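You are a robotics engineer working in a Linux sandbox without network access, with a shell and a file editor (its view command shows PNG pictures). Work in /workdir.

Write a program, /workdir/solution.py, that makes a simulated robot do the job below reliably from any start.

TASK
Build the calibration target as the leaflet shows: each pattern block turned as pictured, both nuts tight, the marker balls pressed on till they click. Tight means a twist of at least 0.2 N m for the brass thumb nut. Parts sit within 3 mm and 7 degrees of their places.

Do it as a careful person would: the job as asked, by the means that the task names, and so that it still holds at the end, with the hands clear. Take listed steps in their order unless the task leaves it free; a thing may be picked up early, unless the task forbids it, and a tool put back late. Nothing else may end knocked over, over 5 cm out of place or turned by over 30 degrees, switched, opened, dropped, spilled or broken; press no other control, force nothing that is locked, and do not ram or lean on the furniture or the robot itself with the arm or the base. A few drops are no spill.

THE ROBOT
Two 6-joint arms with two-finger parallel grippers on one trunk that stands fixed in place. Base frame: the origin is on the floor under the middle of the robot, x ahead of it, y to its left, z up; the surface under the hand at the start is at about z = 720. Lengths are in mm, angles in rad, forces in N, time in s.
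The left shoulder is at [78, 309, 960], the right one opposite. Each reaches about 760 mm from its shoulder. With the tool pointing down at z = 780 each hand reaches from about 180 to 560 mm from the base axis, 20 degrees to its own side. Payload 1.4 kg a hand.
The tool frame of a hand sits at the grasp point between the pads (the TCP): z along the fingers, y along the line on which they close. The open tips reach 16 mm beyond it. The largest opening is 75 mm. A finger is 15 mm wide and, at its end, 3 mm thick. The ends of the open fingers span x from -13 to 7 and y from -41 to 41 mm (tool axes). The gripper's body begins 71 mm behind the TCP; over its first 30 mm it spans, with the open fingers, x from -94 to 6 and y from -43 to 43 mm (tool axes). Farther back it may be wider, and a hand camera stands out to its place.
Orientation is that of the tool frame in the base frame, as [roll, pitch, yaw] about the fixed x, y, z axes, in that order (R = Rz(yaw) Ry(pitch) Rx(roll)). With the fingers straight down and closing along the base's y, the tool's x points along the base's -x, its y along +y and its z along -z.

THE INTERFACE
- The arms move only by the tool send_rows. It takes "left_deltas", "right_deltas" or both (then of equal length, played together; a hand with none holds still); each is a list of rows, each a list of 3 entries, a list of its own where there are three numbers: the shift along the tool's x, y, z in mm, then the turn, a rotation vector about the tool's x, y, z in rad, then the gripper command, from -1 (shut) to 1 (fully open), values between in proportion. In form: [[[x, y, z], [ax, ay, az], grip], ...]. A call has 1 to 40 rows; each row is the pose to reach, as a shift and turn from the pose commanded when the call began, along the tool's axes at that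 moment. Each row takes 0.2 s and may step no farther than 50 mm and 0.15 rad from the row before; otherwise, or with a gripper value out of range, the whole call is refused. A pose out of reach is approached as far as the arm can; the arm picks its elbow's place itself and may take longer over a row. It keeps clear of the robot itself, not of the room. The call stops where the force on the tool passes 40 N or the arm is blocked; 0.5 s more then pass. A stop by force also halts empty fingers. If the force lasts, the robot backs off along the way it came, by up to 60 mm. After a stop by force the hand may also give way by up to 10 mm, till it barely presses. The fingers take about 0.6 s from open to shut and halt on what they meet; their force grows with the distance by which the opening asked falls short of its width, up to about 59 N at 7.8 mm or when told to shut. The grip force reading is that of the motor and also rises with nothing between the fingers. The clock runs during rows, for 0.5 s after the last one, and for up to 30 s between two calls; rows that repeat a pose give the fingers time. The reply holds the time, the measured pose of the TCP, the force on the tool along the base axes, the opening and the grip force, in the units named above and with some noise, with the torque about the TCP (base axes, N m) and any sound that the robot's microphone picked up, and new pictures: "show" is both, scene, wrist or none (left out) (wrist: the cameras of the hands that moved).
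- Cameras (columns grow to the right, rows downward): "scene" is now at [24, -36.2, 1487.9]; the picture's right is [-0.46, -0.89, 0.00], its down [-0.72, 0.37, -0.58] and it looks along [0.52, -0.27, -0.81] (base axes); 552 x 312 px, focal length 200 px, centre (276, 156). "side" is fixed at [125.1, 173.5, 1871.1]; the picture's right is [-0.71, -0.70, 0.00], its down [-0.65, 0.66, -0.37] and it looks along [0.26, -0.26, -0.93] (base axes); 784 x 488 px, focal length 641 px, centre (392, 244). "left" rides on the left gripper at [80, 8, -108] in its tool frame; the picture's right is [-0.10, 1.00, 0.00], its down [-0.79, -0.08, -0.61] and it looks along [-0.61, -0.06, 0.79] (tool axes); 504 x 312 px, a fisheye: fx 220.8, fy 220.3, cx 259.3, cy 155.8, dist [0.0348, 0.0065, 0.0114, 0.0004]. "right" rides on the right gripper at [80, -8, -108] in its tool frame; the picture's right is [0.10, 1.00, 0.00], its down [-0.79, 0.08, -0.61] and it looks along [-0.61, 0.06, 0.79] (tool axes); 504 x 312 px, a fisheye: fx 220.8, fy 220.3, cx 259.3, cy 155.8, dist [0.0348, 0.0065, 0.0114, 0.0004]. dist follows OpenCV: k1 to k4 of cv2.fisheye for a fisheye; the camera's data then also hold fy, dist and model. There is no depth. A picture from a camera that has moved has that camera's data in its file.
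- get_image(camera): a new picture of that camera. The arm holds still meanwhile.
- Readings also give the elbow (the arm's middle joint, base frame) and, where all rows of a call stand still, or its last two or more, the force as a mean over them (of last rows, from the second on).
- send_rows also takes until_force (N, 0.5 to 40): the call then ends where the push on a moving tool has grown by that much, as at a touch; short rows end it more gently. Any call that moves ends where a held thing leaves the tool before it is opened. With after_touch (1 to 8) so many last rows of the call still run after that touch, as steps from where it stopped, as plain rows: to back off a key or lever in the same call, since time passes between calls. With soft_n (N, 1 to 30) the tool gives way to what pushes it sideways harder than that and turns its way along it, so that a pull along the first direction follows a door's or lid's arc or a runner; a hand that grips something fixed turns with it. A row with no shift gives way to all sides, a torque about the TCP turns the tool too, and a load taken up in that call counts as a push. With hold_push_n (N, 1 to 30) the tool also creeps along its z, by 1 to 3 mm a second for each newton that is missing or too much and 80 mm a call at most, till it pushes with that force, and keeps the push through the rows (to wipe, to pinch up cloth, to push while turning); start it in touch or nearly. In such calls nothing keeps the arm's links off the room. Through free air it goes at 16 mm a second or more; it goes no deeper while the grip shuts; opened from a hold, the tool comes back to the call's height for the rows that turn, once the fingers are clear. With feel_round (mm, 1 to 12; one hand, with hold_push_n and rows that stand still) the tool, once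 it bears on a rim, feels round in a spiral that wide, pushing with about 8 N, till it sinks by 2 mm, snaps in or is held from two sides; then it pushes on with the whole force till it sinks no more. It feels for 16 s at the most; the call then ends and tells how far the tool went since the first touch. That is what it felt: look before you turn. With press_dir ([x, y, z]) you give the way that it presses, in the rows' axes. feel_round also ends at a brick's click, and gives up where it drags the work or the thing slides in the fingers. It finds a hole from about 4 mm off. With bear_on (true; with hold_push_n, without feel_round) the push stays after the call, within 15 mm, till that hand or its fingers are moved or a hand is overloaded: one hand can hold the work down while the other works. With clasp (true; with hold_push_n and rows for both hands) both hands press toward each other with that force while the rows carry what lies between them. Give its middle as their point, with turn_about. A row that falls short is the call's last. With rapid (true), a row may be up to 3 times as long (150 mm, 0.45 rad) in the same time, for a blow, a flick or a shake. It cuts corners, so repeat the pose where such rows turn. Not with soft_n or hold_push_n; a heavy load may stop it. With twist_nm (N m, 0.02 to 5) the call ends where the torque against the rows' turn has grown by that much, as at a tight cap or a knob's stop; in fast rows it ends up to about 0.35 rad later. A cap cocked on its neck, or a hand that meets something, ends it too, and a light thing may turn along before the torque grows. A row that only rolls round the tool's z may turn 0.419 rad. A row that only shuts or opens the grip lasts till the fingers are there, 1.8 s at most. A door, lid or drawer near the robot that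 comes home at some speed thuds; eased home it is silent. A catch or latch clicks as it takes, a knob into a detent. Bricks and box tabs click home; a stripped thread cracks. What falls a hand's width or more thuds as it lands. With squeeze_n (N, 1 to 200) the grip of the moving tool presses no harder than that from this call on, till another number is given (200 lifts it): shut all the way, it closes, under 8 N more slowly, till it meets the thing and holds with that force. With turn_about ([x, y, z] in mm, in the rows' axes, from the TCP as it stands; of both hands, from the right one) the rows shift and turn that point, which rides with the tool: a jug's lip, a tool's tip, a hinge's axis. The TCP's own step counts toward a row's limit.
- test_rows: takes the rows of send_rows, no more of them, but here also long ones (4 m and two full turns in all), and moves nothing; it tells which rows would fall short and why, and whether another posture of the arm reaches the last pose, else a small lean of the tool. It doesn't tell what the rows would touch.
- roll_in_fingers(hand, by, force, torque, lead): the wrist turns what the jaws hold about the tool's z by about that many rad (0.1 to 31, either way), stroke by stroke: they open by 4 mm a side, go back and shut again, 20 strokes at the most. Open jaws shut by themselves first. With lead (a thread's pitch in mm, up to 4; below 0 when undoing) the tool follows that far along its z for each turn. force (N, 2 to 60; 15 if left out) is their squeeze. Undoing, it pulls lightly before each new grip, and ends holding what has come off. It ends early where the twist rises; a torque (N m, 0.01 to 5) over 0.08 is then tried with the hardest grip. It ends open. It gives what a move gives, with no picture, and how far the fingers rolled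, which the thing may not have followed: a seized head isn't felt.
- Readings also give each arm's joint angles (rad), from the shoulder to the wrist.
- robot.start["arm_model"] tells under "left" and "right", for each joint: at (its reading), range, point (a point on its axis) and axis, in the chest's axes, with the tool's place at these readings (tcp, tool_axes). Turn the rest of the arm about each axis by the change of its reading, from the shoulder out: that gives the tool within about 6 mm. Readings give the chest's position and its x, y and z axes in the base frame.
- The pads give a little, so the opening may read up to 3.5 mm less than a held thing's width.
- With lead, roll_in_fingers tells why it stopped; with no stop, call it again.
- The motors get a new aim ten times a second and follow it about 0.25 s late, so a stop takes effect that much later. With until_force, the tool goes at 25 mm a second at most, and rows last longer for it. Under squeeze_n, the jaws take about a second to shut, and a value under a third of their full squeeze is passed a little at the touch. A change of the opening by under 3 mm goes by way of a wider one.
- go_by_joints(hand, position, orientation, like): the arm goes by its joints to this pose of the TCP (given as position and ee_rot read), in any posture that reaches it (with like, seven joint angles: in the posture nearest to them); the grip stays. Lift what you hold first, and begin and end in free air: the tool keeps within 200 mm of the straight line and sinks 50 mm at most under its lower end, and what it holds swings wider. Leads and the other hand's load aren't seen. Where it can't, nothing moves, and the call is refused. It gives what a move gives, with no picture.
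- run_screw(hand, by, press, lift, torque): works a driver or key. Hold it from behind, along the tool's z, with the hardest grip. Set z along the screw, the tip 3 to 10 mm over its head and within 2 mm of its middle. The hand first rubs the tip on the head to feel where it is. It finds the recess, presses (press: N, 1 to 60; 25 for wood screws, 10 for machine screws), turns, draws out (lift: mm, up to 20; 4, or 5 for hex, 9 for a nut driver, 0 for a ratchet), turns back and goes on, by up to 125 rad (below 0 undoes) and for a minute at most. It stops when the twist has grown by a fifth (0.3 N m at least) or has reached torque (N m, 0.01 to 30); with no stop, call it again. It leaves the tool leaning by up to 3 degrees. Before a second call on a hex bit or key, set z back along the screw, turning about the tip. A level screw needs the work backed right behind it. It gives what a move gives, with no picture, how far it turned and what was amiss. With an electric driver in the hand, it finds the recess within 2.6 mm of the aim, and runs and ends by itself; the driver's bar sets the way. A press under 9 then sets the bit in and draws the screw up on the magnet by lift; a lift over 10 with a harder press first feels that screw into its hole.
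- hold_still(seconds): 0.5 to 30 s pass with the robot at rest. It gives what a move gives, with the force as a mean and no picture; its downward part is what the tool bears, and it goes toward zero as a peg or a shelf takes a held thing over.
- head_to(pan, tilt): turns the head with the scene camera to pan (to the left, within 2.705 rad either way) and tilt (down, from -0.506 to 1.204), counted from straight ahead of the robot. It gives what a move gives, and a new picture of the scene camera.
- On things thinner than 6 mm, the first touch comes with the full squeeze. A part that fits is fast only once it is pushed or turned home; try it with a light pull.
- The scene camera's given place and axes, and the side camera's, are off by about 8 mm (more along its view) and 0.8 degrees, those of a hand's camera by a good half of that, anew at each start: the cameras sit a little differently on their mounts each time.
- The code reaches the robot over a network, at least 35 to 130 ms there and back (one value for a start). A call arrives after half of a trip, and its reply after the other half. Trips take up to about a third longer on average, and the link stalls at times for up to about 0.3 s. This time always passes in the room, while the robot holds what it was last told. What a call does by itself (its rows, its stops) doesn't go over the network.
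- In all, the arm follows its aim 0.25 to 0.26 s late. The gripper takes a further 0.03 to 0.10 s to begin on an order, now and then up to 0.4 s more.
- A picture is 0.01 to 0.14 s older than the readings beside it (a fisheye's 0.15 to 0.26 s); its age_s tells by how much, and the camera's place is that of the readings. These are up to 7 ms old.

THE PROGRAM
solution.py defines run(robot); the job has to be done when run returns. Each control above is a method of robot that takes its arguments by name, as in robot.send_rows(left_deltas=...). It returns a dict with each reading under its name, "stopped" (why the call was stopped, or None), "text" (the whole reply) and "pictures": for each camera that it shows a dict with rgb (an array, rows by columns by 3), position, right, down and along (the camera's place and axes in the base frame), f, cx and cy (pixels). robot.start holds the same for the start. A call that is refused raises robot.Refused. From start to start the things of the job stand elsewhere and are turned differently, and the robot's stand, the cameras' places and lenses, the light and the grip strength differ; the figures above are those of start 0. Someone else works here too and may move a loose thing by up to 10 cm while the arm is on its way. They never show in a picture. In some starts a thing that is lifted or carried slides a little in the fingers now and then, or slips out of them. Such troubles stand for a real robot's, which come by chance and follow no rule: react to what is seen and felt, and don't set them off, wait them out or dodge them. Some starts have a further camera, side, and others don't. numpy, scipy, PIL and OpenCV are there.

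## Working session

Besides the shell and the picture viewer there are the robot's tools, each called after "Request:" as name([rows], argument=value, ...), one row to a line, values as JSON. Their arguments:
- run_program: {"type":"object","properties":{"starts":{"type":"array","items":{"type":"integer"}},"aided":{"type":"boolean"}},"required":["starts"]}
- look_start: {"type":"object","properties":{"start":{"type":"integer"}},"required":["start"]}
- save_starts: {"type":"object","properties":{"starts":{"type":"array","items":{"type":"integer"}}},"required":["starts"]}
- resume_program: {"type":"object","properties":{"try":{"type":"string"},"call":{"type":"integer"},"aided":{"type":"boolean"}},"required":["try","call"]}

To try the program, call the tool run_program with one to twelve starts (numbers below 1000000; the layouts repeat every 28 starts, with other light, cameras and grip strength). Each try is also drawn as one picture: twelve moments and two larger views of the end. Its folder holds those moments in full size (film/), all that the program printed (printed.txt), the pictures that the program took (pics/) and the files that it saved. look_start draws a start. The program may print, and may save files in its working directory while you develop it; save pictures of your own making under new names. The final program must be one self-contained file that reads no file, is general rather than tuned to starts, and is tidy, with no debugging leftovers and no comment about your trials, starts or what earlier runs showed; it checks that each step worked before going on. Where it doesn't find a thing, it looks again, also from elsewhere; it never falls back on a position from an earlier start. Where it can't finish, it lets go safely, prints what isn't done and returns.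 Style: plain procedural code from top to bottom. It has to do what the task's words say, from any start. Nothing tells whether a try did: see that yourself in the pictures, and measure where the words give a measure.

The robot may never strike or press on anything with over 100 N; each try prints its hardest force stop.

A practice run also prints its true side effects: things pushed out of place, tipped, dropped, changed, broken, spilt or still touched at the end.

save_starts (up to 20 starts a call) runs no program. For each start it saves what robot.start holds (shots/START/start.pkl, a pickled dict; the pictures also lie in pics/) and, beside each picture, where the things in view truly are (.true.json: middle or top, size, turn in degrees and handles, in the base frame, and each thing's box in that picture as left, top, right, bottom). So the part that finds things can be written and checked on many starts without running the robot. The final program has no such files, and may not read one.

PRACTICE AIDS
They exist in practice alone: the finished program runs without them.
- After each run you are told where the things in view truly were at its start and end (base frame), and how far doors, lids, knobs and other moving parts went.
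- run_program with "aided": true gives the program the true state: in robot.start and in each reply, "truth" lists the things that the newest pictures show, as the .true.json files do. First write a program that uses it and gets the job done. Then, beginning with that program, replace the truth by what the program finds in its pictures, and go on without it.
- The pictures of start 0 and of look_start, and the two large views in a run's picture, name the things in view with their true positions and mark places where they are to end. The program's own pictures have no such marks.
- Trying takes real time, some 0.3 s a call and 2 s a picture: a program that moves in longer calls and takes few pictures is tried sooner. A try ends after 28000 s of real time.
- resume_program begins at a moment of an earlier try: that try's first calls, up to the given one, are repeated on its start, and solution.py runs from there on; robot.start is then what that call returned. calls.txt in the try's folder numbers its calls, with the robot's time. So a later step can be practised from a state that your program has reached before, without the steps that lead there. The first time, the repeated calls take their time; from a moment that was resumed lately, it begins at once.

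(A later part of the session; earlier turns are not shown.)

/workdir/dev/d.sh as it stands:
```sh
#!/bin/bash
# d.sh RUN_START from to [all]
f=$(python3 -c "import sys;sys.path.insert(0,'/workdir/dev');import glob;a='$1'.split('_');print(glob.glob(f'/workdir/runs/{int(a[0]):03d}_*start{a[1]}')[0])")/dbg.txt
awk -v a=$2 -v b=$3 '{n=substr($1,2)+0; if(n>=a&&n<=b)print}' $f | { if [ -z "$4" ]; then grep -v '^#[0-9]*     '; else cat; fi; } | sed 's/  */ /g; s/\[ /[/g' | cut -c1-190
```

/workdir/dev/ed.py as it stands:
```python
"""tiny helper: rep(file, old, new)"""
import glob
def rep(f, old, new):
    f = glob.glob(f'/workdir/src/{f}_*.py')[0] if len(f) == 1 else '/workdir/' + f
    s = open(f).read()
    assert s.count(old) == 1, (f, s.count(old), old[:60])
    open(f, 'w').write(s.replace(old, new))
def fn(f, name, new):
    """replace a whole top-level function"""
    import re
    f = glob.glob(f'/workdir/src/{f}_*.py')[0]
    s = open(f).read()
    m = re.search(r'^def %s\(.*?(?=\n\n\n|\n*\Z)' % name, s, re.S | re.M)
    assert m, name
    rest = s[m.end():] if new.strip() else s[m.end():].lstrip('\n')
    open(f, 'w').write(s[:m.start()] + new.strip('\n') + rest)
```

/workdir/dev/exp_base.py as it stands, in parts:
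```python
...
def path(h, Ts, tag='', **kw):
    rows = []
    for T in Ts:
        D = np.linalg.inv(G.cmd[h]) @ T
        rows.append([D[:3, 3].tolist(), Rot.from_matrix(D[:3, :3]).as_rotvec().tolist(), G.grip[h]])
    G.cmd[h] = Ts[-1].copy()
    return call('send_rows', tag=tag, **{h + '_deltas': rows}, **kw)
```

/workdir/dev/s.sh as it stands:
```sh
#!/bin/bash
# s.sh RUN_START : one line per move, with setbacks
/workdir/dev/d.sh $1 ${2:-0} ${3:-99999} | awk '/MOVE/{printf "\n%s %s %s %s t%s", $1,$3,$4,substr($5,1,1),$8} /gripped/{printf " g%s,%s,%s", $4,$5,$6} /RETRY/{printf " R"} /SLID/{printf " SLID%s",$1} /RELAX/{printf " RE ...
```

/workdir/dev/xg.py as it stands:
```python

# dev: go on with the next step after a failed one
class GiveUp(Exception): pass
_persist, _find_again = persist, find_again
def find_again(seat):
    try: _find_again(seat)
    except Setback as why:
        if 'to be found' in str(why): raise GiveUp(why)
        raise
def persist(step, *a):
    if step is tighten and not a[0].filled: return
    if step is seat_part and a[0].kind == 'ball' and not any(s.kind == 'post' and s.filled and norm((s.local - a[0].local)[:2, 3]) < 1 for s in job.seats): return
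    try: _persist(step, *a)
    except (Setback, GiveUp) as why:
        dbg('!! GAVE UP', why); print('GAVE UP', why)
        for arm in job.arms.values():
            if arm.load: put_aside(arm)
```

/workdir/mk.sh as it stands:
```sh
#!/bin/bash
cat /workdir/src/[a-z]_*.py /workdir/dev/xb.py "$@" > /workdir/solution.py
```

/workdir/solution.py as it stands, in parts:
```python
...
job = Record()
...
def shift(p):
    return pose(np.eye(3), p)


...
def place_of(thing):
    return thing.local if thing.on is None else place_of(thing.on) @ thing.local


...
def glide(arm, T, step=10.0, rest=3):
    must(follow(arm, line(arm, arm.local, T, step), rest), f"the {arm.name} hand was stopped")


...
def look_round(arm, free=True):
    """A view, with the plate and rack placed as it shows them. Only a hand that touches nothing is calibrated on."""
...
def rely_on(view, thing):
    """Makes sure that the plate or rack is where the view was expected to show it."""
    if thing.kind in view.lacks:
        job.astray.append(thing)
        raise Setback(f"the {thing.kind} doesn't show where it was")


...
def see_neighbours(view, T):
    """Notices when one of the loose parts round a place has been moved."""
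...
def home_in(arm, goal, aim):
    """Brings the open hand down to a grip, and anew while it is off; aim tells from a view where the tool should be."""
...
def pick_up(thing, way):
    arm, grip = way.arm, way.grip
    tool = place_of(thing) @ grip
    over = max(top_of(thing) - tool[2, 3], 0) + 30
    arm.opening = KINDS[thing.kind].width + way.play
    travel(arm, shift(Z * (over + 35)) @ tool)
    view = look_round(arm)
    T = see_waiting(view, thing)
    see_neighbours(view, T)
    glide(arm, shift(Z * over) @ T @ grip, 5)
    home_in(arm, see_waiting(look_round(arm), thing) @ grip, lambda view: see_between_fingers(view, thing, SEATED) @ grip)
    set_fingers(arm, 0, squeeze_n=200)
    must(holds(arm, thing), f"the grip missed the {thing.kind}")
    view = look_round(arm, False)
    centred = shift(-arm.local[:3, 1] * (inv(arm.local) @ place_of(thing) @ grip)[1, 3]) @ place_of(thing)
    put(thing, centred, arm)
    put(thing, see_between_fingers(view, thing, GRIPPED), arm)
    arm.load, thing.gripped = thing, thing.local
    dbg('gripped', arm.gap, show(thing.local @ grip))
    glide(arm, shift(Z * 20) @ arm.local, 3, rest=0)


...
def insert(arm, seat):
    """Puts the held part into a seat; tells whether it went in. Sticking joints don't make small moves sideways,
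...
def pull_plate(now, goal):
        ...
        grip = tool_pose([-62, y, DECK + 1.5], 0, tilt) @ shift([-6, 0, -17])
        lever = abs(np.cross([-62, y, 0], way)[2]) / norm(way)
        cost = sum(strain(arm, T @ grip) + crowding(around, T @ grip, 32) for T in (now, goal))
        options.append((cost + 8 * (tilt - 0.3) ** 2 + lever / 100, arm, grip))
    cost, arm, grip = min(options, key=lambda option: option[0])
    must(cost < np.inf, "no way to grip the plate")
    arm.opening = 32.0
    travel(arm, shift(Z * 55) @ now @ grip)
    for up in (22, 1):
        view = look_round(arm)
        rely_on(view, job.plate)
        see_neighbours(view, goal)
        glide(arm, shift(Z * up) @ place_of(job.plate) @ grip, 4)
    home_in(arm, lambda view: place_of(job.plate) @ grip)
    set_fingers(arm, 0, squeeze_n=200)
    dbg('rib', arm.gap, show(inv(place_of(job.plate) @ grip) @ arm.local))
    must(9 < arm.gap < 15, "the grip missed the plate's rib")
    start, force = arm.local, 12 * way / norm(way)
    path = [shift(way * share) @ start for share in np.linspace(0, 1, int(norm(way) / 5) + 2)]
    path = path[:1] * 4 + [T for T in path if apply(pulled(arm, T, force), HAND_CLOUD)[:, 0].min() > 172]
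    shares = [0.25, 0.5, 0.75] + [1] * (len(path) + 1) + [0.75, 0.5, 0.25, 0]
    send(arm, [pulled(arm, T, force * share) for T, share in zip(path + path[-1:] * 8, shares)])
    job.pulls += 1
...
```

Request:
run_program(starts=[119,121,135,130])

```text
start 119: the program crashed; ended at 140 s after 57 calls; force stops 0; side effects: none; picture: runs/029_start119/film.png
truly, at the start (base frame, mm): green pattern block middle [380.0, -69.0, 732.0], turned 7.0 degrees; white pattern block middle [338.0, -249.0, 732.0], turned 117.0 degrees; orange pattern block middle [425.0, -378.0, 732.0], turned 129.0 degrees; purple pattern block middle [341.0, -315.0, 732.0], turned 132.0 degrees; yellow pattern block middle [588.0, -452.0, 732.0], turned 81.0 degrees; striped scale bar middle [618.0, 165.0, 727.0], turned -97.0 degrees; round bubble level middle [445.0, -322.0, 729.0], turned -89.0 degrees; blue marker post middle [502.0, 225.0, 773.0], turned 5.0 degrees; red marker post middle [492.0, 331.0, 761.0], turned 5.0 degrees; black marker post middle [512.0, 120.0, 786.0], turned 5.0 degrees; red marker post middle [497.0, 278.0, 761.0], turned 5.0 degrees; blue marker post middle [507.0, 172.0, 773.0], turned 5.0 degrees; brass thumb nut middle [494.0, -323.0, 728.0], turned -156.0 degrees; brass thumb nut middle [579.0, -348.0, 728.0], turned -22.0 degrees; marker ball middle [429.0, 325.0, 744.0], turned 5.0 degrees; marker ball middle [434.0, 272.0, 744.0], turned 5.0 degrees
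truly, at the end (base frame, mm): green pattern block middle [263.0, -66.0, 732.0], turned -1.0 degrees; white pattern block middle [338.0, -249.0, 732.0], turned 117.0 degrees; orange pattern block middle [425.0, -378.0, 732.0], turned 129.0 degrees; purple pattern block middle [341.0, -315.0, 732.0], turned 132.0 degrees; yellow pattern block middle [588.0, -452.0, 732.0], turned 81.0 degrees; striped scale bar middle [618.0, 165.0, 727.0], turned -97.0 degrees; round bubble level middle [445.0, -322.0, 729.0], turned -89.0 degrees; blue marker post middle [502.0, 225.0, 773.0], turned 5.0 degrees; red marker post middle [492.0, 331.0, 761.0], turned 5.0 degrees; black marker post middle [512.0, 120.0, 786.0], turned 5.0 degrees; red marker post middle [497.0, 278.0, 761.0], turned 5.0 degrees; blue marker post middle [507.0, 172.0, 773.0], turned 5.0 degrees; brass thumb nut middle [494.0, -323.0, 728.0], turned -156.0 degrees; brass thumb nut middle [579.0, -348.0, 728.0], turned -22.0 degrees; marker ball middle [429.0, 325.0, 744.0], turned 5.0 degrees; marker ball middle [434.0, 272.0, 744.0], turned 5.0 degrees
Traceback (most recent call last):
  File "solution.py", line 1859, in run
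    try: _run(Logged(robot))
         ~~~~^^^^^^^^^^^^^^^
  File "solution.py", line 1817, in run
    build()
    ~~~~~^^
  File "solution.py", line 1806, in build
    persist(place_plate, work_place(job.seats))
    ~~~~~~~^^^^^^^^^^^^^^^^^^^^^^^^^^^^^^^^^^^^
  File "solution.py", line 1874, in persist
    try: _persist(step, *a)
         ~~~~~~~~^^^^^^^^^^
  File "solution.py", line 1635, in persist
    if step(*arguments):
       ~~~~^^^^^^^^^^^^
  File "solution.py", line 1734, in place_plate
    pull_plate(now, goal)
    ~~~~~~~~~~^^^^^^^^^^^
  File "solution.py", line 1701, in pull_plate
    home_in(arm, lambda view: place_of(job.plate) @ grip)
    ~~~~~~~^^^^^^^^^^^^^^^^^^^^^^^^^^^^^^^^^^^^^^^^^^^^^^
TypeError: home_in() missing 1 required positional argument: 'aim'

start 121: the program crashed; ended at 185 s after 75 calls; force stops 0; side effects: none; picture: runs/029_start121/film.png
truly, at the start (base frame, mm): green pattern block middle [513.0, 142.0, 732.0], turned -149.0 degrees; white pattern block middle [652.0, -305.0, 732.0], turned 74.0 degrees; orange pattern block middle [730.0, -266.0, 732.0], turned 62.0 degrees; purple pattern block middle [463.0, 8.0, 732.0], turned 69.0 degrees; yellow pattern block middle [505.0, -203.0, 732.0], turned -8.0 degrees; striped scale bar middle [325.0, -191.0, 727.0], turned -60.0 degrees; round bubble level middle [728.0, -168.0, 729.0], turned -25.0 degrees; blue marker post middle [499.0, 340.0, 773.0], turned 23.0 degrees; red marker post middle [457.0, 437.0, 761.0], turned 23.0 degrees; black marker post middle [542.0, 242.0, 786.0], turned 23.0 degrees; red marker post middle [478.0, 388.0, 761.0], turned 23.0 degrees; blue marker post middle [520.0, 291.0, 773.0], turned 23.0 degrees; brass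 thumb nut middle [594.0, -170.0, 728.0], turned -154.0 degrees; brass thumb nut middle [780.0, -367.0, 728.0], turned -169.0 degrees; marker ball middle [398.0, 411.0, 744.0], turned 23.0 degrees; marker ball middle [420.0, 363.0, 744.0], turned 23.0 degrees
truly, at the end (base frame, mm): green pattern block middle [405.0, 193.0, 732.0], turned -119.0 degrees; white pattern block middle [652.0, -305.0, 732.0], turned 74.0 degrees; orange pattern block middle [730.0, -266.0, 732.0], turned 62.0 degrees; purple pattern block middle [254.0, -6.0, 732.0], turned 0.0 degrees; yellow pattern block middle [505.0, -203.0, 732.0], turned -8.0 degrees; striped scale bar middle [325.0, -191.0, 727.0], turned -60.0 degrees; round bubble level middle [728.0, -168.0, 729.0], turned -25.0 degrees; blue marker post middle [499.0, 340.0, 773.0], turned 23.0 degrees; red marker post middle [457.0, 437.0, 761.0], turned 23.0 degrees; black marker post middle [542.0, 242.0, 786.0], turned 23.0 degrees; red marker post middle [478.0, 388.0, 761.0], turned 23.0 degrees; blue marker post middle [520.0, 291.0, 773.0], turned 23.0 degrees; brass thumb nut middle [594.0, -170.0, 728.0], turned -154.0 degrees; brass thumb nut middle [780.0, -367.0, 728.0], turned -169.0 degrees; marker ball middle [398.0, 411.0, 744.0], turned 23.0 degrees; marker ball middle [420.0, 363.0, 744.0], turned 23.0 degrees
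Traceback (most recent call last):
  File "solution.py", line 1859, in run
    try: _run(Logged(robot))
         ~~~~^^^^^^^^^^^^^^^
  File "solution.py", line 1817, in run
    build()
    ~~~~~^^
  File "solution.py", line 1806, in build
    persist(place_plate, work_place(job.seats))
    ~~~~~~~^^^^^^^^^^^^^^^^^^^^^^^^^^^^^^^^^^^^
  File "solution.py", line 1874, in persist
    try: _persist(step, *a)
         ~~~~~~~~^^^^^^^^^^
  File "solution.py", line 1635, in persist
    if step(*arguments):
       ~~~~^^^^^^^^^^^^
  File "solution.py", line 1734, in place_plate
    pull_plate(now, goal)
    ~~~~~~~~~~^^^^^^^^^^^
  File "solution.py", line 1701, in pull_plate
    home_in(arm, lambda view: place_of(job.plate) @ grip)
    ~~~~~~~^^^^^^^^^^^^^^^^^^^^^^^^^^^^^^^^^^^^^^^^^^^^^^
TypeError: home_in() missing 1 required positional argument: 'aim'

start 135: the program crashed; ended at 193 s after 77 calls; force stops 0; side effects: none; picture: runs/029_start135/film.png
truly, at the start (base frame, mm): green pattern block middle [620.0, -353.0, 732.0], turned 10.0 degrees; white pattern block middle [718.0, -166.0, 732.0], turned 51.0 degrees; orange pattern block middle [736.0, -250.0, 732.0], turned -84.0 degrees; purple pattern block middle [460.0, 11.0, 732.0], turned 124.0 degrees; yellow pattern block middle [454.0, -208.0, 732.0], turned -22.0 degrees; striped scale bar middle [399.0, -121.0, 727.0], turned 162.0 degrees; round bubble level middle [548.0, -170.0, 729.0], turned -26.0 degrees; blue marker post middle [457.0, 305.0, 773.0], turned 11.0 degrees; red marker post middle [438.0, 410.0, 761.0], turned 11.0 degrees; black marker post middle [476.0, 201.0, 786.0], turned 11.0 degrees; red marker post middle [447.0, 358.0, 761.0], turned 11.0 degrees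; blue marker post middle [467.0, 253.0, 773.0], turned 11.0 degrees; brass thumb nut middle [608.0, -302.0, 728.0], turned -118.0 degrees; brass thumb nut middle [551.0, -275.0, 728.0], turned 178.0 degrees; marker ball middle [375.0, 398.0, 744.0], turned 11.0 degrees; marker ball middle [384.0, 346.0, 744.0], turned 11.0 degrees
truly, at the end (base frame, mm): green pattern block middle [620.0, -353.0, 732.0], turned 10.0 degrees; white pattern block middle [718.0, -166.0, 732.0], turned 51.0 degrees; orange pattern block middle [736.0, -250.0, 732.0], turned -84.0 degrees; purple pattern block middle [267.0, 6.0, 732.0], turned 1.0 degrees; yellow pattern block middle [454.0, -208.0, 732.0], turned -22.0 degrees; striped scale bar middle [392.0, -271.0, 727.0], turned -180.0 degrees; round bubble level middle [548.0, -170.0, 729.0], turned -26.0 degrees; blue marker post middle [457.0, 305.0, 773.0], turned 11.0 degrees; red marker post middle [438.0, 410.0, 761.0], turned 11.0 degrees; black marker post middle [476.0, 201.0, 786.0], turned 11.0 degrees; red marker post middle [447.0, 358.0, 761.0], turned 11.0 degrees; blue marker post middle [467.0, 253.0, 773.0], turned 11.0 degrees; brass thumb nut middle [608.0, -302.0, 728.0], turned -118.0 degrees; brass thumb nut middle [551.0, -275.0, 728.0], turned 178.0 degrees; marker ball middle [375.0, 398.0, 744.0], turned 11.0 degrees; marker ball middle [384.0, 346.0, 744.0], turned 11.0 degrees
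Traceback (most recent call last):
  File "solution.py", line 1859, in run
    try: _run(Logged(robot))
         ~~~~^^^^^^^^^^^^^^^
  File "solution.py", line 1817, in run
    build()
    ~~~~~^^
  File "solution.py", line 1806, in build
    persist(place_plate, work_place(job.seats))
    ~~~~~~~^^^^^^^^^^^^^^^^^^^^^^^^^^^^^^^^^^^^
  File "solution.py", line 1874, in persist
    try: _persist(step, *a)
         ~~~~~~~~^^^^^^^^^^
  File "solution.py", line 1635, in persist
    if step(*arguments):
       ~~~~^^^^^^^^^^^^
  File "solution.py", line 1734, in place_plate
    pull_plate(now, goal)
    ~~~~~~~~~~^^^^^^^^^^^
  File "solution.py", line 1701, in pull_plate
    home_in(arm, lambda view: place_of(job.plate) @ grip)
    ~~~~~~~^^^^^^^^^^^^^^^^^^^^^^^^^^^^^^^^^^^^^^^^^^^^^^
TypeError: home_in() missing 1 required positional argument: 'aim'

start 130: the program crashed; ended at 209 s after 89 calls; force stops 0; side effects: none; picture: runs/029_start130/film.png
truly, at the start (base frame, mm): green pattern block middle [366.0, -202.0, 732.0], turned -107.0 degrees; white pattern block middle [375.0, -477.0, 732.0], turned 72.0 degrees; orange pattern block middle [603.0, -327.0, 732.0], turned -80.0 degrees; purple pattern block middle [424.0, -395.0, 732.0], turned 126.0 degrees; yellow pattern block middle [632.0, -414.0, 732.0], turned 23.0 degrees; striped scale bar middle [463.0, -69.0, 727.0], turned -91.0 degrees; round bubble level middle [724.0, -335.0, 729.0], turned 1.0 degrees; blue marker post middle [510.0, 194.0, 773.0], turned -28.0 degrees; red marker post middle [560.0, 288.0, 761.0], turned -28.0 degrees; black marker post middle [460.0, 101.0, 786.0], turned -28.0 degrees; red marker post middle [535.0, 241.0, 761.0], turned -28.0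 degrees; blue marker post middle [485.0, 148.0, 773.0], turned -28.0 degrees; brass thumb nut middle [448.0, -233.0, 728.0], turned -42.0 degrees; brass thumb nut middle [545.0, -353.0, 728.0], turned -48.0 degrees; marker ball middle [504.0, 318.0, 744.0], turned -28.0 degrees; marker ball middle [479.0, 271.0, 744.0], turned -28.0 degrees
truly, at the end (base frame, mm): green pattern block middle [353.0, -373.0, 732.0], turned -90.0 degrees; white pattern block middle [375.0, -477.0, 732.0], turned 72.0 degrees; orange pattern block middle [603.0, -327.0, 732.0], turned -80.0 degrees; purple pattern block middle [424.0, -395.0, 732.0], turned 126.0 degrees; yellow pattern block middle [632.0, -414.0, 732.0], turned 23.0 degrees; striped scale bar middle [305.0, 24.0, 727.0], turned -120.0 degrees; round bubble level middle [724.0, -335.0, 729.0], turned 1.0 degrees; blue marker post middle [510.0, 194.0, 773.0], turned -28.0 degrees; red marker post middle [560.0, 288.0, 761.0], turned -28.0 degrees; black marker post middle [460.0, 101.0, 786.0], turned -28.0 degrees; red marker post middle [535.0, 241.0, 761.0], turned -28.0 degrees; blue marker post middle [485.0, 148.0, 773.0], turned -28.0 degrees; brass thumb nut middle [402.0, -324.0, 728.0], turned -56.0 degrees; brass thumb nut middle [545.0, -353.0, 728.0], turned -48.0 degrees; marker ball middle [504.0, 318.0, 744.0], turned -28.0 degrees; marker ball middle [479.0, 271.0, 744.0], turned -28.0 degrees
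Traceback (most recent call last):
  File "solution.py", line 1859, in run
    try: _run(Logged(robot))
         ~~~~^^^^^^^^^^^^^^^
  File "solution.py", line 1817, in run
    build()
    ~~~~~^^
  File "solution.py", line 1806, in build
    persist(place_plate, work_place(job.seats))
    ~~~~~~~^^^^^^^^^^^^^^^^^^^^^^^^^^^^^^^^^^^^
  File "solution.py", line 1874, in persist
    try: _persist(step, *a)
         ~~~~~~~~^^^^^^^^^^
  File "solution.py", line 1635, in persist
    if step(*arguments):
       ~~~~^^^^^^^^^^^^
  File "solution.py", line 1734, in place_plate
    pull_plate(now, goal)
    ~~~~~~~~~~^^^^^^^^^^^
  File "solution.py", line 1701, in pull_plate
    home_in(arm, lambda view: place_of(job.plate) @ grip)
    ~~~~~~~^^^^^^^^^^^^^^^^^^^^^^^^^^^^^^^^^^^^^^^^^^^^^^
TypeError: home_in() missing 1 required positional argument: 'aim'
```

```bash
cd /workdir && cat > dev/check.py <<'EOF'
"""static check of solution.py: undefined/unused names, call arity, Record attributes never set"""
import ast,builtins,sys,symtable
f=sys.argv[1] if sys.argv[1:] else '/workdir/solution.py'
src=open(f).read(); tree=ast.parse(src); top=symtable.symtable(src,f,'exec')
glob={s.get_name() for s in top.get_symbols() if s.is_assigned() or s.is_imported()}; used=set()
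def walk(t):
    for s in t.get_symbols():
        if s.is_referenced() and s.is_global():
            used.add(s.get_name())
            if s.get_name() not in glob and not hasattr(builtins,s.get_name()): print('undefined',s.get_name(),'in',t.get_name())
    for c in t.get_children(): walk(c)
walk(top)
if glob-used-{'run'}: print('unused',sorted(glob-used-{'run'}))
defs={}
for n in tree.body:
    if isinstance(n,ast.FunctionDef):
        defs.setdefault(n.name,n)
        st={x.id for x in ast.walk(n) if isinstance(x,ast.Name) and isinstance(x.ctx,ast.Store)}|{a.arg for a in n.args.args}; ld={x.id for x in ast.walk(n) if isinstance(x,ast.Name) and isinstance(x.ctx,ast.Load)}
        if st-ld-{'_'}: print('unused locals',n.name,st-ld-{'_'})
        n.st=st
for d in defs.values():
  for n in ast.walk(d):
    if isinstance(n,ast.Call) and isinstance(n.func,ast.Name) and n.func.id in defs:
        if n.func.id in d.st: print('shadowed',n.func.id,'in',d.name)
        if any(isinstance(a,ast.Starred) for a in n.args): continue
        a=defs[n.func.id].args; names=[x.arg for x in a.args]; given=set(names[:len(n.args)])|{k.arg for k in n.keywords}
        if (len(n.args)>len(names) and not a.vararg) or set(names[:len(names)-len(a.defaults)])-given or (given-set(names) and not a.kwarg): print('arity',n.func.id,'line',n.lineno)
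setattrs={n.attr for n in ast.walk(tree) if isinstance(n,ast.Attribute) and isinstance(n.ctx,ast.Store)}|{k.arg for n in ast.walk(tree) if isinstance(n,ast.Call) for k in n.keywords}
import numpy as np,cv2,scipy.spatial as sp,time,pickle
known=set().union(*map(dir,(np,np.linalg,np.ndarray,cv2,dict,list,set,str,sp.transform.Rotation,time,pickle)))|{'equations','Refused','send_rows','get_image','head_to','go_by_joints','flush','hold_still','vertices'}
bad={n.attr for n in ast.walk(tree) if isinstance(n,ast.Attribute)}-setattrs-known
if bad: print('attributes never set',bad)
EOF
cat > tmp/e5.py <<'EOF'
import sys; sys.path.insert(0,'dev')
from ed import *
rep('j','''    for up in (22, 1):
        view = look_round(arm)
        rely_on(view, job.plate)
        see_neighbours(view, goal)
        glide(arm, shift(Z * up) @ place_of(job.plate) @ grip, 4)
    home_in(arm, lambda view: place_of(job.plate) @ grip)
''','''    view = look_round(arm)
    rely_on(view, job.plate)
    see_neighbours(view, goal)
    glide(arm, shift(Z * 24) @ place_of(job.plate) @ grip, 4)
    rely_on(look_round(arm), job.plate)
    home_in(arm, place_of(job.plate) @ grip, lambda _: place_of(job.plate) @ grip)
''')
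EOF
python3 tmp/e5.py; echo 'python3 /workdir/dev/check.py' >> mk.sh; ./mk.sh dev/xg.py
```

```text
unused ['finger_shapes', 'os', 'sys', 'turned_about']
attributes never set {'keep'}
```

Request:
run_program(starts=[119,121,135,130])

```text
start 119: the program ran to its end; ended at 1746 s after 867 calls; force stops 0; side effects: none; picture: runs/030_start119/film.png
truly, at the start (base frame, mm): green pattern block middle [380.0, -69.0, 732.0], turned 7.0 degrees; white pattern block middle [338.0, -249.0, 732.0], turned 117.0 degrees; orange pattern block middle [425.0, -378.0, 732.0], turned 129.0 degrees; purple pattern block middle [341.0, -315.0, 732.0], turned 132.0 degrees; yellow pattern block middle [588.0, -452.0, 732.0], turned 81.0 degrees; striped scale bar middle [618.0, 165.0, 727.0], turned -97.0 degrees; round bubble level middle [445.0, -322.0, 729.0], turned -89.0 degrees; blue marker post middle [502.0, 225.0, 773.0], turned 5.0 degrees; red marker post middle [492.0, 331.0, 761.0], turned 5.0 degrees; black marker post middle [512.0, 120.0, 786.0], turned 5.0 degrees; red marker post middle [497.0, 278.0, 761.0], turned 5.0 degrees; blue marker post middle [507.0, 172.0, 773.0], turned 5.0 degrees; brass thumb nut middle [494.0, -323.0, 728.0], turned -156.0 degrees; brass thumb nut middle [579.0, -348.0, 728.0], turned -22.0 degrees; marker ball middle [429.0, 325.0, 744.0], turned 5.0 degrees; marker ball middle [434.0, 272.0, 744.0], turned 5.0 degrees
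truly, at the end (base frame, mm): green pattern block middle [382.0, 20.0, 746.0], turned -91.0 degrees; white pattern block middle [382.0, -26.0, 746.0], turned -91.0 degrees; orange pattern block middle [381.0, -73.0, 746.0], turned -91.0 degrees; purple pattern block middle [380.0, -118.0, 746.0], turned -91.0 degrees; yellow pattern block middle [381.0, -165.0, 746.0], turned -91.0 degrees; striped scale bar middle [431.0, -73.0, 741.0], turned 89.0 degrees; round bubble level middle [501.0, -102.0, 743.0], turned -58.0 degrees; blue marker post middle [485.0, 30.0, 777.0], turned -16.0 degrees; red marker post middle [506.0, -14.0, 765.0], turned -31.0 degrees; black marker post middle [485.0, -58.0, 790.0], turned -15.0 degrees; red marker post middle [480.0, -140.0, 765.0], turned -31.0 degrees; blue marker post middle [504.0, -180.0, 777.0], turned -45.0 degrees; brass thumb nut middle [432.0, 15.0, 755.0], turned -141.0 degrees; brass thumb nut middle [430.0, -161.0, 755.0], turned -23.0 degrees; marker ball middle [485.0, -58.0, 854.0], turned -46.0 degrees; marker ball middle [506.0, -14.0, 804.0], turned -16.0 degrees

start 121: the program ran to its end; ended at 2130 s after 1118 calls; force stops 0; side effects: none; picture: runs/030_start121/film.png
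truly, at the start (base frame, mm): green pattern block middle [513.0, 142.0, 732.0], turned -149.0 degrees; white pattern block middle [652.0, -305.0, 732.0], turned 74.0 degrees; orange pattern block middle [730.0, -266.0, 732.0], turned 62.0 degrees; purple pattern block middle [463.0, 8.0, 732.0], turned 69.0 degrees; yellow pattern block middle [505.0, -203.0, 732.0], turned -8.0 degrees; striped scale bar middle [325.0, -191.0, 727.0], turned -60.0 degrees; round bubble level middle [728.0, -168.0, 729.0], turned -25.0 degrees; blue marker post middle [499.0, 340.0, 773.0], turned 23.0 degrees; red marker post middle [457.0, 437.0, 761.0], turned 23.0 degrees; black marker post middle [542.0, 242.0, 786.0], turned 23.0 degrees; red marker post middle [478.0, 388.0, 761.0], turned 23.0 degrees; blue marker post middle [520.0, 291.0, 773.0], turned 23.0 degrees; brass thumb nut middle [594.0, -170.0, 728.0], turned -154.0 degrees; brass thumb nut middle [780.0, -367.0, 728.0], turned -169.0 degrees; marker ball middle [398.0, 411.0, 744.0], turned 23.0 degrees; marker ball middle [420.0, 363.0, 744.0], turned 23.0 degrees
truly, at the end (base frame, mm): green pattern block middle [373.0, 94.0, 746.0], turned -91.0 degrees; white pattern block middle [372.0, 47.0, 746.0], turned -91.0 degrees; orange pattern block middle [371.0, 1.0, 746.0], turned -91.0 degrees; purple pattern block middle [370.0, -44.0, 746.0], turned -91.0 degrees; yellow pattern block middle [370.0, -91.0, 746.0], turned -91.0 degrees; striped scale bar middle [421.0, 1.0, 741.0], turned 89.0 degrees; round bubble level middle [491.0, -28.0, 743.0], turned 4.0 degrees; blue marker post middle [494.0, -107.0, 777.0], turned -29.0 degrees; red marker post middle [471.0, -67.0, 765.0], turned -46.0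 degrees; black marker post middle [476.0, 16.0, 790.0], turned -1.0 degrees; red marker post middle [497.0, 59.0, 765.0], turned -19.0 degrees; blue marker post middle [475.0, 103.0, 777.0], turned 0.0 degrees; brass thumb nut middle [420.0, -88.0, 755.0], turned -123.0 degrees; brass thumb nut middle [423.0, 88.0, 755.0], turned -121.0 degrees; marker ball middle [476.0, 16.0, 854.0], turned -31.0 degrees; marker ball middle [471.0, -67.0, 804.0], turned -31.0 degrees
setback: the nut doesn't go in
setback: the white block has moved
setback: the nut doesn't go in
setback: the green block has moved

start 135: the program ran to its end; ended at 1846 s after 895 calls; force stops 0; side effects: none; picture: runs/030_start135/film.png
truly, at the start (base frame, mm): green pattern block middle [620.0, -353.0, 732.0], turned 10.0 degrees; white pattern block middle [718.0, -166.0, 732.0], turned 51.0 degrees; orange pattern block middle [736.0, -250.0, 732.0], turned -84.0 degrees; purple pattern block middle [460.0, 11.0, 732.0], turned 124.0 degrees; yellow pattern block middle [454.0, -208.0, 732.0], turned -22.0 degrees; striped scale bar middle [399.0, -121.0, 727.0], turned 162.0 degrees; round bubble level middle [548.0, -170.0, 729.0], turned -26.0 degrees; blue marker post middle [457.0, 305.0, 773.0], turned 11.0 degrees; red marker post middle [438.0, 410.0, 761.0], turned 11.0 degrees; black marker post middle [476.0, 201.0, 786.0], turned 11.0 degrees; red marker post middle [447.0, 358.0, 761.0], turned 11.0 degrees; blue marker post middle [467.0, 253.0, 773.0], turned 11.0 degrees; brass thumb nut middle [608.0, -302.0, 728.0], turned -118.0 degrees; brass thumb nut middle [551.0, -275.0, 728.0], turned 178.0 degrees; marker ball middle [375.0,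 398.0, 744.0], turned 11.0 degrees; marker ball middle [384.0, 346.0, 744.0], turned 11.0 degrees
truly, at the end (base frame, mm): green pattern block middle [382.0, 94.0, 746.0], turned -90.0 degrees; white pattern block middle [381.0, 48.0, 746.0], turned -91.0 degrees; orange pattern block middle [381.0, 2.0, 746.0], turned -91.0 degrees; purple pattern block middle [381.0, -44.0, 746.0], turned -91.0 degrees; yellow pattern block middle [379.0, -90.0, 746.0], turned -91.0 degrees; striped scale bar middle [431.0, 2.0, 741.0], turned -91.0 degrees; round bubble level middle [500.0, -28.0, 743.0], turned -13.0 degrees; blue marker post middle [504.0, -106.0, 777.0], turned -31.0 degrees; red marker post middle [480.0, -66.0, 765.0], turned -46.0 degrees; black marker post middle [485.0, 17.0, 790.0], turned -1.0 degrees; red marker post middle [506.0, 60.0, 765.0], turned -31.0 degrees; blue marker post middle [485.0, 104.0, 777.0], turned -16.0 degrees; brass thumb nut middle [430.0, -87.0, 755.0], turned -119.0 degrees; brass thumb nut middle [432.0, 89.0, 755.0], turned -171.0 degrees; marker ball middle [506.0, 60.0, 804.0], turned -31.0 degrees; marker ball middle [480.0, -66.0, 804.0], turned -46.0 degrees
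setback: the brass nut has moved

start 130: the program ran to its end; ended at 1918 s after 919 calls; force stops 0; side effects: none; picture: runs/030_start130/film.png
truly, at the start (base frame, mm): green pattern block middle [366.0, -202.0, 732.0], turned -107.0 degrees; white pattern block middle [375.0, -477.0, 732.0], turned 72.0 degrees; orange pattern block middle [603.0, -327.0, 732.0], turned -80.0 degrees; purple pattern block middle [424.0, -395.0, 732.0], turned 126.0 degrees; yellow pattern block middle [632.0, -414.0, 732.0], turned 23.0 degrees; striped scale bar middle [463.0, -69.0, 727.0], turned -91.0 degrees; round bubble level middle [724.0, -335.0, 729.0], turned 1.0 degrees; blue marker post middle [510.0, 194.0, 773.0], turned -28.0 degrees; red marker post middle [560.0, 288.0, 761.0], turned -28.0 degrees; black marker post middle [460.0, 101.0, 786.0], turned -28.0 degrees; red marker post middle [535.0, 241.0, 761.0], turned -28.0 degrees; blue marker post middle [485.0, 148.0, 773.0], turned -28.0 degrees; brass thumb nut middle [448.0, -233.0, 728.0], turned -42.0 degrees; brass thumb nut middle [545.0, -353.0, 728.0], turned -48.0 degrees; marker ball middle [504.0, 318.0, 744.0], turned -28.0 degrees; marker ball middle [479.0, 271.0, 744.0], turned -28.0 degrees
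truly, at the end (base frame, mm): green pattern block middle [380.0, -43.0, 746.0], turned -90.0 degrees; white pattern block middle [380.0, -90.0, 746.0], turned -90.0 degrees; orange pattern block middle [379.0, -135.0, 746.0], turned -91.0 degrees; purple pattern block middle [379.0, -181.0, 750.0], turned -90.0 degrees; yellow pattern block middle [379.0, -227.0, 746.0], turned -91.0 degrees; striped scale bar middle [430.0, -135.0, 741.0], turned -91.0 degrees; round bubble level middle [500.0, -164.0, 743.0], turned 17.0 degrees; blue marker post middle [482.0, -32.0, 777.0], turned -45.0 degrees; red marker post middle [504.0, -76.0, 765.0], turned -76.0 degrees; black marker post middle [484.0, -120.0, 790.0], turned -45.0 degrees; red marker post middle [479.0, -202.0, 765.0], turned -74.0 degrees; blue marker post middle [503.0, -242.0, 777.0], turned -43.0 degrees; brass thumb nut middle [429.0, -223.0, 755.0], turned -71.0 degrees; brass thumb nut middle [430.0, -47.0, 755.0], turned -47.0 degrees; marker ball middle [482.0, -32.0, 829.0], turned -61.0 degrees; marker ball middle [484.0, -120.0, 854.0], turned -61.0 degrees
setback: the white bar has moved
setback: the right arm was stopped
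setback: the right arm was stopped
```

```bash
cd /workdir; python3 dev/st.py 30; for s in 121 130; do dev/s.sh 30_$s; done; grep -h -E "RAKE|rake" runs/030*/dbg.txt | sed 's/  */ /g'
```

```text
block first [0.7 1.  0. ] [1.  1.3 1.4] looks [(1, 26), (2, 3), (3, 2)] 
   insert 4x7 5x8 6x2 7x1 11x1
pull first [ 0.9  0.8 -0.2] [0.6 1.  0.9] looks [(1, 6)] 
   insert
bar first [0.7 0.3 0.5] [1.1 1.3 0.9] looks [(1, 7), (2, 1)] 
   insert 5x2 6x2
nut first [ 0.2  1.5 -0.3] [0.9 1.2 0.9] looks [(1, 9), (2, 2)] 
   insert 3x1 6x3 7x1 8x1 9x1 20x1 30x1 33x1
level first [ 1.6  2.4 -0.9] [0.7 0.8 1.6] looks [(1, 3), (2, 1)] 
   insert 4x2 5x1 22x1
post first [1.1 1.2 0.1] [1.1 1.3 1.5] looks [(1, 14), (2, 9)] 
   insert 3x1 4x7 5x9 6x2 7x1 8x1 10x1 12x1
ball first [1.2 0.8 1.1] [1.  0.9 1.5] looks [(1, 9), (2, 10), (3, 1)] 
   insert 3x2 4x2 5x11 6x4 7x1
119#112:nut20S 121#136:nut33 121#371:nut30 121#619:block11 121#773:level22 121#923:post12 121#964:post5S
bar in seat [-0.4  1.1 -0.5] [0.4 0.4 0.2] [0.6 1.6 0.9]
nut in seat [-0.7 -0.9  6.3] [0.6 0.5 0.5] [2.2 1.8 7.5]
block in seat [-0.2  0.  -0.2] [0.5 0.6 0.8] [1.2 2.1 1.4]
level in seat [-0.8  0.1  1.1] [0.4 0.4 0.2] [1.2 0.7 1.5]
post in seat [ 0.   0.1 -0.9] [1.  0.7 0.4] [4.4 2.7 1.6]
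ball in seat [ 2.  -1.1 -0.1] [1.  1.5 1. ] [3.6 4.1 3.8]

#36 block green l t25 g[-1.2,-0.,-0.9
#53 block purple l t25 g[-0.7,0.,0.9 PULL PULL
#96 bar white r t16 g[0.4,-0.1,-1.
#136 nut brass r t41 g[1.5,-0.3,1.2 R R R R R R R R <#221  the nut doesn't go in>
#229 nut brass r t25 g[-0.2,-0.4,0.3
#367 nut brass r t25 <#370  the white block has moved>
#371 nut brass r t25 g[-0.1,-0.4,0.1 R R R R R R R R <#450  the nut doesn't go in>
#458 nut brass r t16 g[-1.2,-0.,-0.7
#590 block green l t16 <#593  the green block has moved>
#594 block green l t16 g[-1.4,-0.,-1.2
#619 block white r t25 g[-1.,-0.5,-0.2 R R
#673 block orange r t33 g[-1.,0.1,2.2
#689 block orange r t16 g[-0.9,0.1,0.
#712 block purple r t17 g[-1.3,0.,0.6
#737 block yellow r t16 g[-2.,0.,1.5
#773 level lime r t33 g[-1.3,-0.3,1.1 R R R R
#836 post blue l t41 g[-0.7,0.3,-0.2 R
#870 post red l t32 g[-0.6,0.3,-0.2
#898 post black l t24 g[-0.6,0.3,0.8
#923 post red l t24 g[-4.4,-0.,-1.6 R R
#964 post blue l t25 g[-1.7,0.,-0.2 SLID#985
#989 ball pearl l t33 g[-2.1,0.,-0.3 #1012 !! heard: snap
#1016 ball pearl l t24 g[-0.9,0.3,-0.1 #1034 !! heard: snap
#1038 ball pearl l t40 g[-0.6,-0.,-0.6 R #1065 !! heard: snap
#1069 ball pearl l t24 g[-2.6,0.,-0.1 #1087 !! heard: snap
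#1091 ball pearl l t24 g[-0.4,0.1,-1. #1113 !! heard: snap
#1118 END 2130.4 cpu 154 [436.7 -3.4 720.4 -0.2 0. -1.3]

#36 bar white r t16 <#38  the white bar has moved>
#39 bar white r t16 g[0.1,0.1,0.3 #49 !! stopped in row 20 (right hand): the held thing left the tool; the commanded pose is now the measured on RELAX#50 <#50  the right arm was stopped>
#59 bar white r t16 g[-1.,0.,-0.7
#76 nut brass r t16 g[-0.8,-0.,-0.5
#92 block green r t16 g[-2.,-0.1,-0.1 PULL #116 !! stopped in row 40 (right hand): the arm was blocked; the commanded pose is now the measured one RELAX#117
#121 bar white r t16 g[-0.3,-0.,-0.4
#148 nut brass r t25 g[-2.8,-0.,0.4
#283 nut brass r t16 g[0.5,-0.,-0.3
#412 block green r t16 g[-1.8,0.1,-1.3
#435 block white r t16 g[-1.1,-0.1,-0.3
#463 block orange r t25 g[-1.2,-0.1,0.2
#494 block purple r t16 g[0.6,-0.1,-0.6 #507 !! stopped in row 6 (right hand): the held thing left the tool; the commanded pose is now the measured on RELAX#508 <#508  the right arm was stopped>
#516 block yellow r t41 g[-0.4,-0.,1.5
#532 block yellow r t16 g[-0.8,-0.,-0.4
#568 level lime r t25 g[-1.6,0.,0.
#593 post blue l t24 g[-0.5,0.,-2.3
#621 post blue r t25 g[-1.3,0.,-0.6
#645 post red l t25 g[-1.5,-0.,-1.2
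#669 post red r t25 g[-0.2,0.2,0.
#697 post black r t33 g[-0.7,-0.1,-0.6
#724 post red l t40 g[-0.3,0.1,-2. R R
#764 post blue l t32 g[-1.7,-0.,-1.8
#789 ball pearl r t24 g[-0.7,0.,0.3 #811 !! heard: snap
#815 ball pearl l t41 g[-1.1,0.1,-1.3 #838 !! heard: snap
#842 ball pearl r t41 g[-1.,0.1,0.3 #863 !! heard: snap
#867 ball pearl l t33 g[-0.1,-0.,-0.7 #888 !! heard: snap
#892 ball pearl l t40 g[-0.2,-0.1,-0.9 #914 !! heard: snap
#919 END 1917.5 cpu 180 [445.1 -132.2 719.5 -0. 0.1 -0.6]
#123 RAKE nut right -0.9400927517106508 [ 782.3 -372.3 720. 0. 0. -0. ] [-117.6 -23.9 -0. ] [-0.1 1.5 0.7 -0.3 0.3 1.6]
#126 rake at [ -4. -48.5 -19. -0.1 -0.2 0.1]
#128 rake at [ -0.4 -21.8 -8.2 -0. -0.1 0.1]
#131 rake on [-2.3 -1. -2.6] 0
#133 rake end [-117.3 -21.5 -4. ] 0
#660 RAKE block right -2.3514412192931573 [ 734.4 -271.6 720. 0. 0. 152.1] [-119.3 12.9 -0. ] [ 0. 1.3 1.1 -0.4 -0.1 -1.7]
#663 rake at [ 4.7 48.2 -26.4 0.5 -0.2 -0.2]
#665 rake at [ -0.7 20.1 -11.3 0.6 -0.2 0. ]
#668 rake on [-3.8 0.9 -2.8] 0
#670 rake end [-118.4 12.1 -2.5] 0
#760 RAKE level right -2.246155300568654 [ 733.5 -173.9 720. 0. 0. 0. ] [-96.6 -71.2 -0. ] [ 0.2 1.4 1.1 -0.5 0.4 1.7]
#763 rake at [ -6. -50.2 -15.2 -0.2 0.1 0.1]
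#765 rake at [ 0.6 -20.8 -9.1 -0.3 0.2 0.2]
#768 rake on [-2.1 -2.9 -3.4] 0
#770 rake end [-96.6 -70.1 -2.5] 0
#555 RAKE level right -2.8871109266103083 [ 729.7 -331.3 720. 0. 0. -0. ] [-117.7 23.5 -0. ] [-0.1 1.3 1.1 -0.2 -0.1 -1.6]
#558 rake at [ -2. 46. -27.9 -0.3 -0.4 0.2]
#560 rake at [ -2. 19.6 -12.9 0.1 0.1 -0.1]
#563 rake on [-4.2 0.2 -3.7] 0
#565 rake end [-116.6 21.4 -2.4] 0
#462 RAKE block right -2.138061759047234 [ 709.5 -166.4 720. 0. 0. 140.8] [-95.3 -72.9 -0. ] [ 0.2 1.3 1.3 -0.6 0.4 1.8]
#465 rake at [ -6.5 -50.5 -13.8 -0. 0. 0.1]
#467 rake at [ -2.4 -24.5 -6.9 -0.3 -0. 0.3]
#470 rake on [-1.8 -0.1 -3.1] 0
#472 rake end [-94.5 -72. -2.1] 0
```

```bash
cd /workdir && dev/d.sh 30_121 136 175; echo; dev/d.sh 30_121 229 262;  echo; dev/d.sh 30_121 371 410; echo; dev/d.sh 30_121 458 485
```

```text
#136 search nut brass [0.73] [670.8 -397.9 720. 0. 0. -0. ]
#136 MOVE nut brass right 0.68 tilt 41 [670.8 -397.9 -0. ] -> [430.3 87.6 749.3] clock 315.1 cpu 55
#138 search block white [] []
#142 grip miss [-0.4 -0. -1.7]
#144 gripped 24.0 [1.5 -0.3 1.2 -0.1 0.1 0.2]
#149 at [-2.7 -1.8 14.5 -0.6 -0.1 0.1] [-0. 0. 1.] 
#151 at [-3.3 -1.8 13.3 -0.6 1. 0.2] [-1. -2. 1.] 
#153 at [-0.3 -1.4 15. -0.7 0.6 -0.1] [0. 0. 1.] 
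#155 at [0.4 -0.6 16.1 -0.4 0.7 0.1] [-2. -2. 1.] 
#157 at [-0.5 -1.1 10.9 -0.7 0.9 0.1] [-1. -2. 4.] 
#159 at [-0.5 -1.2 10.8 -0.8 0.8 0.1] [-2. -2. 4.] 
#159 RETRY nut
#162 at [1. 0.4 16.7 -0.7 -0.4 -0.1] [1. 0. 1.] 
#164 at [-0.1 -0.3 16.7 -0.1 1.1 0. ] [-1. -1. 1.] 
#166 at [-0.4 -0.3 11.7 -0.2 1. 0. ] [-0. -2. 3.] 
#168 at [-0.5 -0.4 11.5 -0.4 0.9 0. ] [-0. -2. 4.] 
#168 RETRY nut
#171 at [-0.4 -0. 14.4 -0.5 0.3 0. ] [0. -0. -0.] 
#173 at [-0.6 -0.1 11.8 -0.6 0.1 0.1] [0. -1. 3.] 
#175 at [-0.7 -0.1 11.9 -0.5 0. 0.1] [-1. -1. 4.] 
#175 RETRY nut

#229 MOVE nut brass right 0.33 tilt 25 [457.2 -360. 14.9] -> [430.6 87.9 747.9] clock 461.6 cpu 70
#235 grip miss [0. 0.2 -0.3]
#237 gripped 23.2 [-0.2 -0.4 0.3 -0.2 -0.3 0. ]
#242 at [-0.9 -0.7 17. -0.6 -0.3 0.1] [-0. 0. 1.] 
#244 at [-1.2 -0.9 16.2 -0.3 0.3 0.1] [1. -1. 2.] 
#246 at [-0.5 -1. 15.9 -0.1 0.2 0.3] [1. -0. 1.] 
#248 at [-1.1 -1.8 6.7 -0.4 0.4 0.2] [0. -1. 2.] 
#250 at [-1.2 -1.7 6.7 -0.3 0.5 0.1] [-0. -1. 4.] 
#252 at [-1.1 -1.8 6.8 -0.3 0.5 0.1] [-1. -1. 6.] 
#254 at [-1.1 -1.7 6.7 -0.3 0.5 0.1] [-1. -3. 7.] 
#256 at [-1.1 -1.8 6.8 -0.3 0.5 0.1] [0. -1. 9.] 
#260 sits 1.00/61 [0.1 -0. 0.4 0. 0.2 -0. ]

#371 MOVE nut brass right 0.27 tilt 25 [598.6 -177.5 -0. ] -> [426.8 -92.6 745.5] clock 795.4 cpu 78
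#377 grip miss [-0.9 2.5 -1.2]
#379 gripped 23.2 [-0.1 -0.4 0.1 -0.2 0. 0.3]
#384 at [-1.9 -0.9 15.6 -0.9 -0.3 0.2] [1. -0. 1.] 
#386 at [-1.5 -1.5 14. -0.4 0.6 -0.1] [1. 0. 0.] 
#388 at [-2. 0. 15.5 -0.4 0.6 -0. ] [0. -0. 1.] 
#390 at [-1.3 -1. 14.7 -0.4 0.8 0.2] [-1. 0. -0.] 
#392 at [0.8 -0.1 17.2 0.1 0.7 0.1] [0. -0. 1.] 
#394 at [1.7 0.5 13.2 -0.2 0.2 0.1] [1. -1. 5.] 
#396 at [3.5 1.3 13. 0.4 -0.1 0.1] [-0. -1. 5.] 
#396 RETRY nut
#399 at [-0.2 1. 15.3 -0.5 0.5 -0.1] [-0. -0. 2.] 
#401 at [0.7 1.4 13.1 -0.4 0.2 -0.1] [0. -0. 4.] 
#403 at [0.8 1.6 13.2 -0.6 0. -0.1] [-2. -0. 7.] 
#403 RETRY nut
#406 at [-0.1 -0.6 15.8 -0.2 0.4 0.2] [1. -1. 1.] 
#408 at [0.2 -0.4 12.7 -0. 0.3 0.3] [-1. -0. 3.] 
#410 at [0. -0.5 12.5 -0. 0.3 0.3] [-2. -2. 5.] 
#410 RETRY nut

#458 MOVE nut brass right 0.09 tilt 16 [358.3 -183.7 45. ] -> [427. -93.6 747.9] clock 915.7 cpu 86
#464 grip miss [0.7 -0.4 0.7]
#466 gripped 24.0 [-1.2 -0. -0.7 -0.2 -0.2 -0.1]
#471 at [-1.3 -0.1 16.2 0.1 -0.2 -0. ] [-0. -1. 1.] 
#473 at [-1.4 -1.1 16.6 -0.2 0.5 0.1] [0. -1. 1.] 
#475 at [-1.9 -1.2 14.6 -0.4 0.9 0.1] [-0. -0. 1.] 
#477 at [-0.6 0. 14.7 -0.1 0.3 -0.2] [-2. -1. 1.] 
#479 at [0.1 0.5 10.3 -0.4 0.2 -0.1] [1. 0. 2.] 
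#481 at [-0.1 -0.5 7. -0.8 0.3 -0.2] [1. -1. 1.] 
#483 at [0.2 -0.4 5.8 -0.7 0. -0.2] [-2. -2. 5.] 
```

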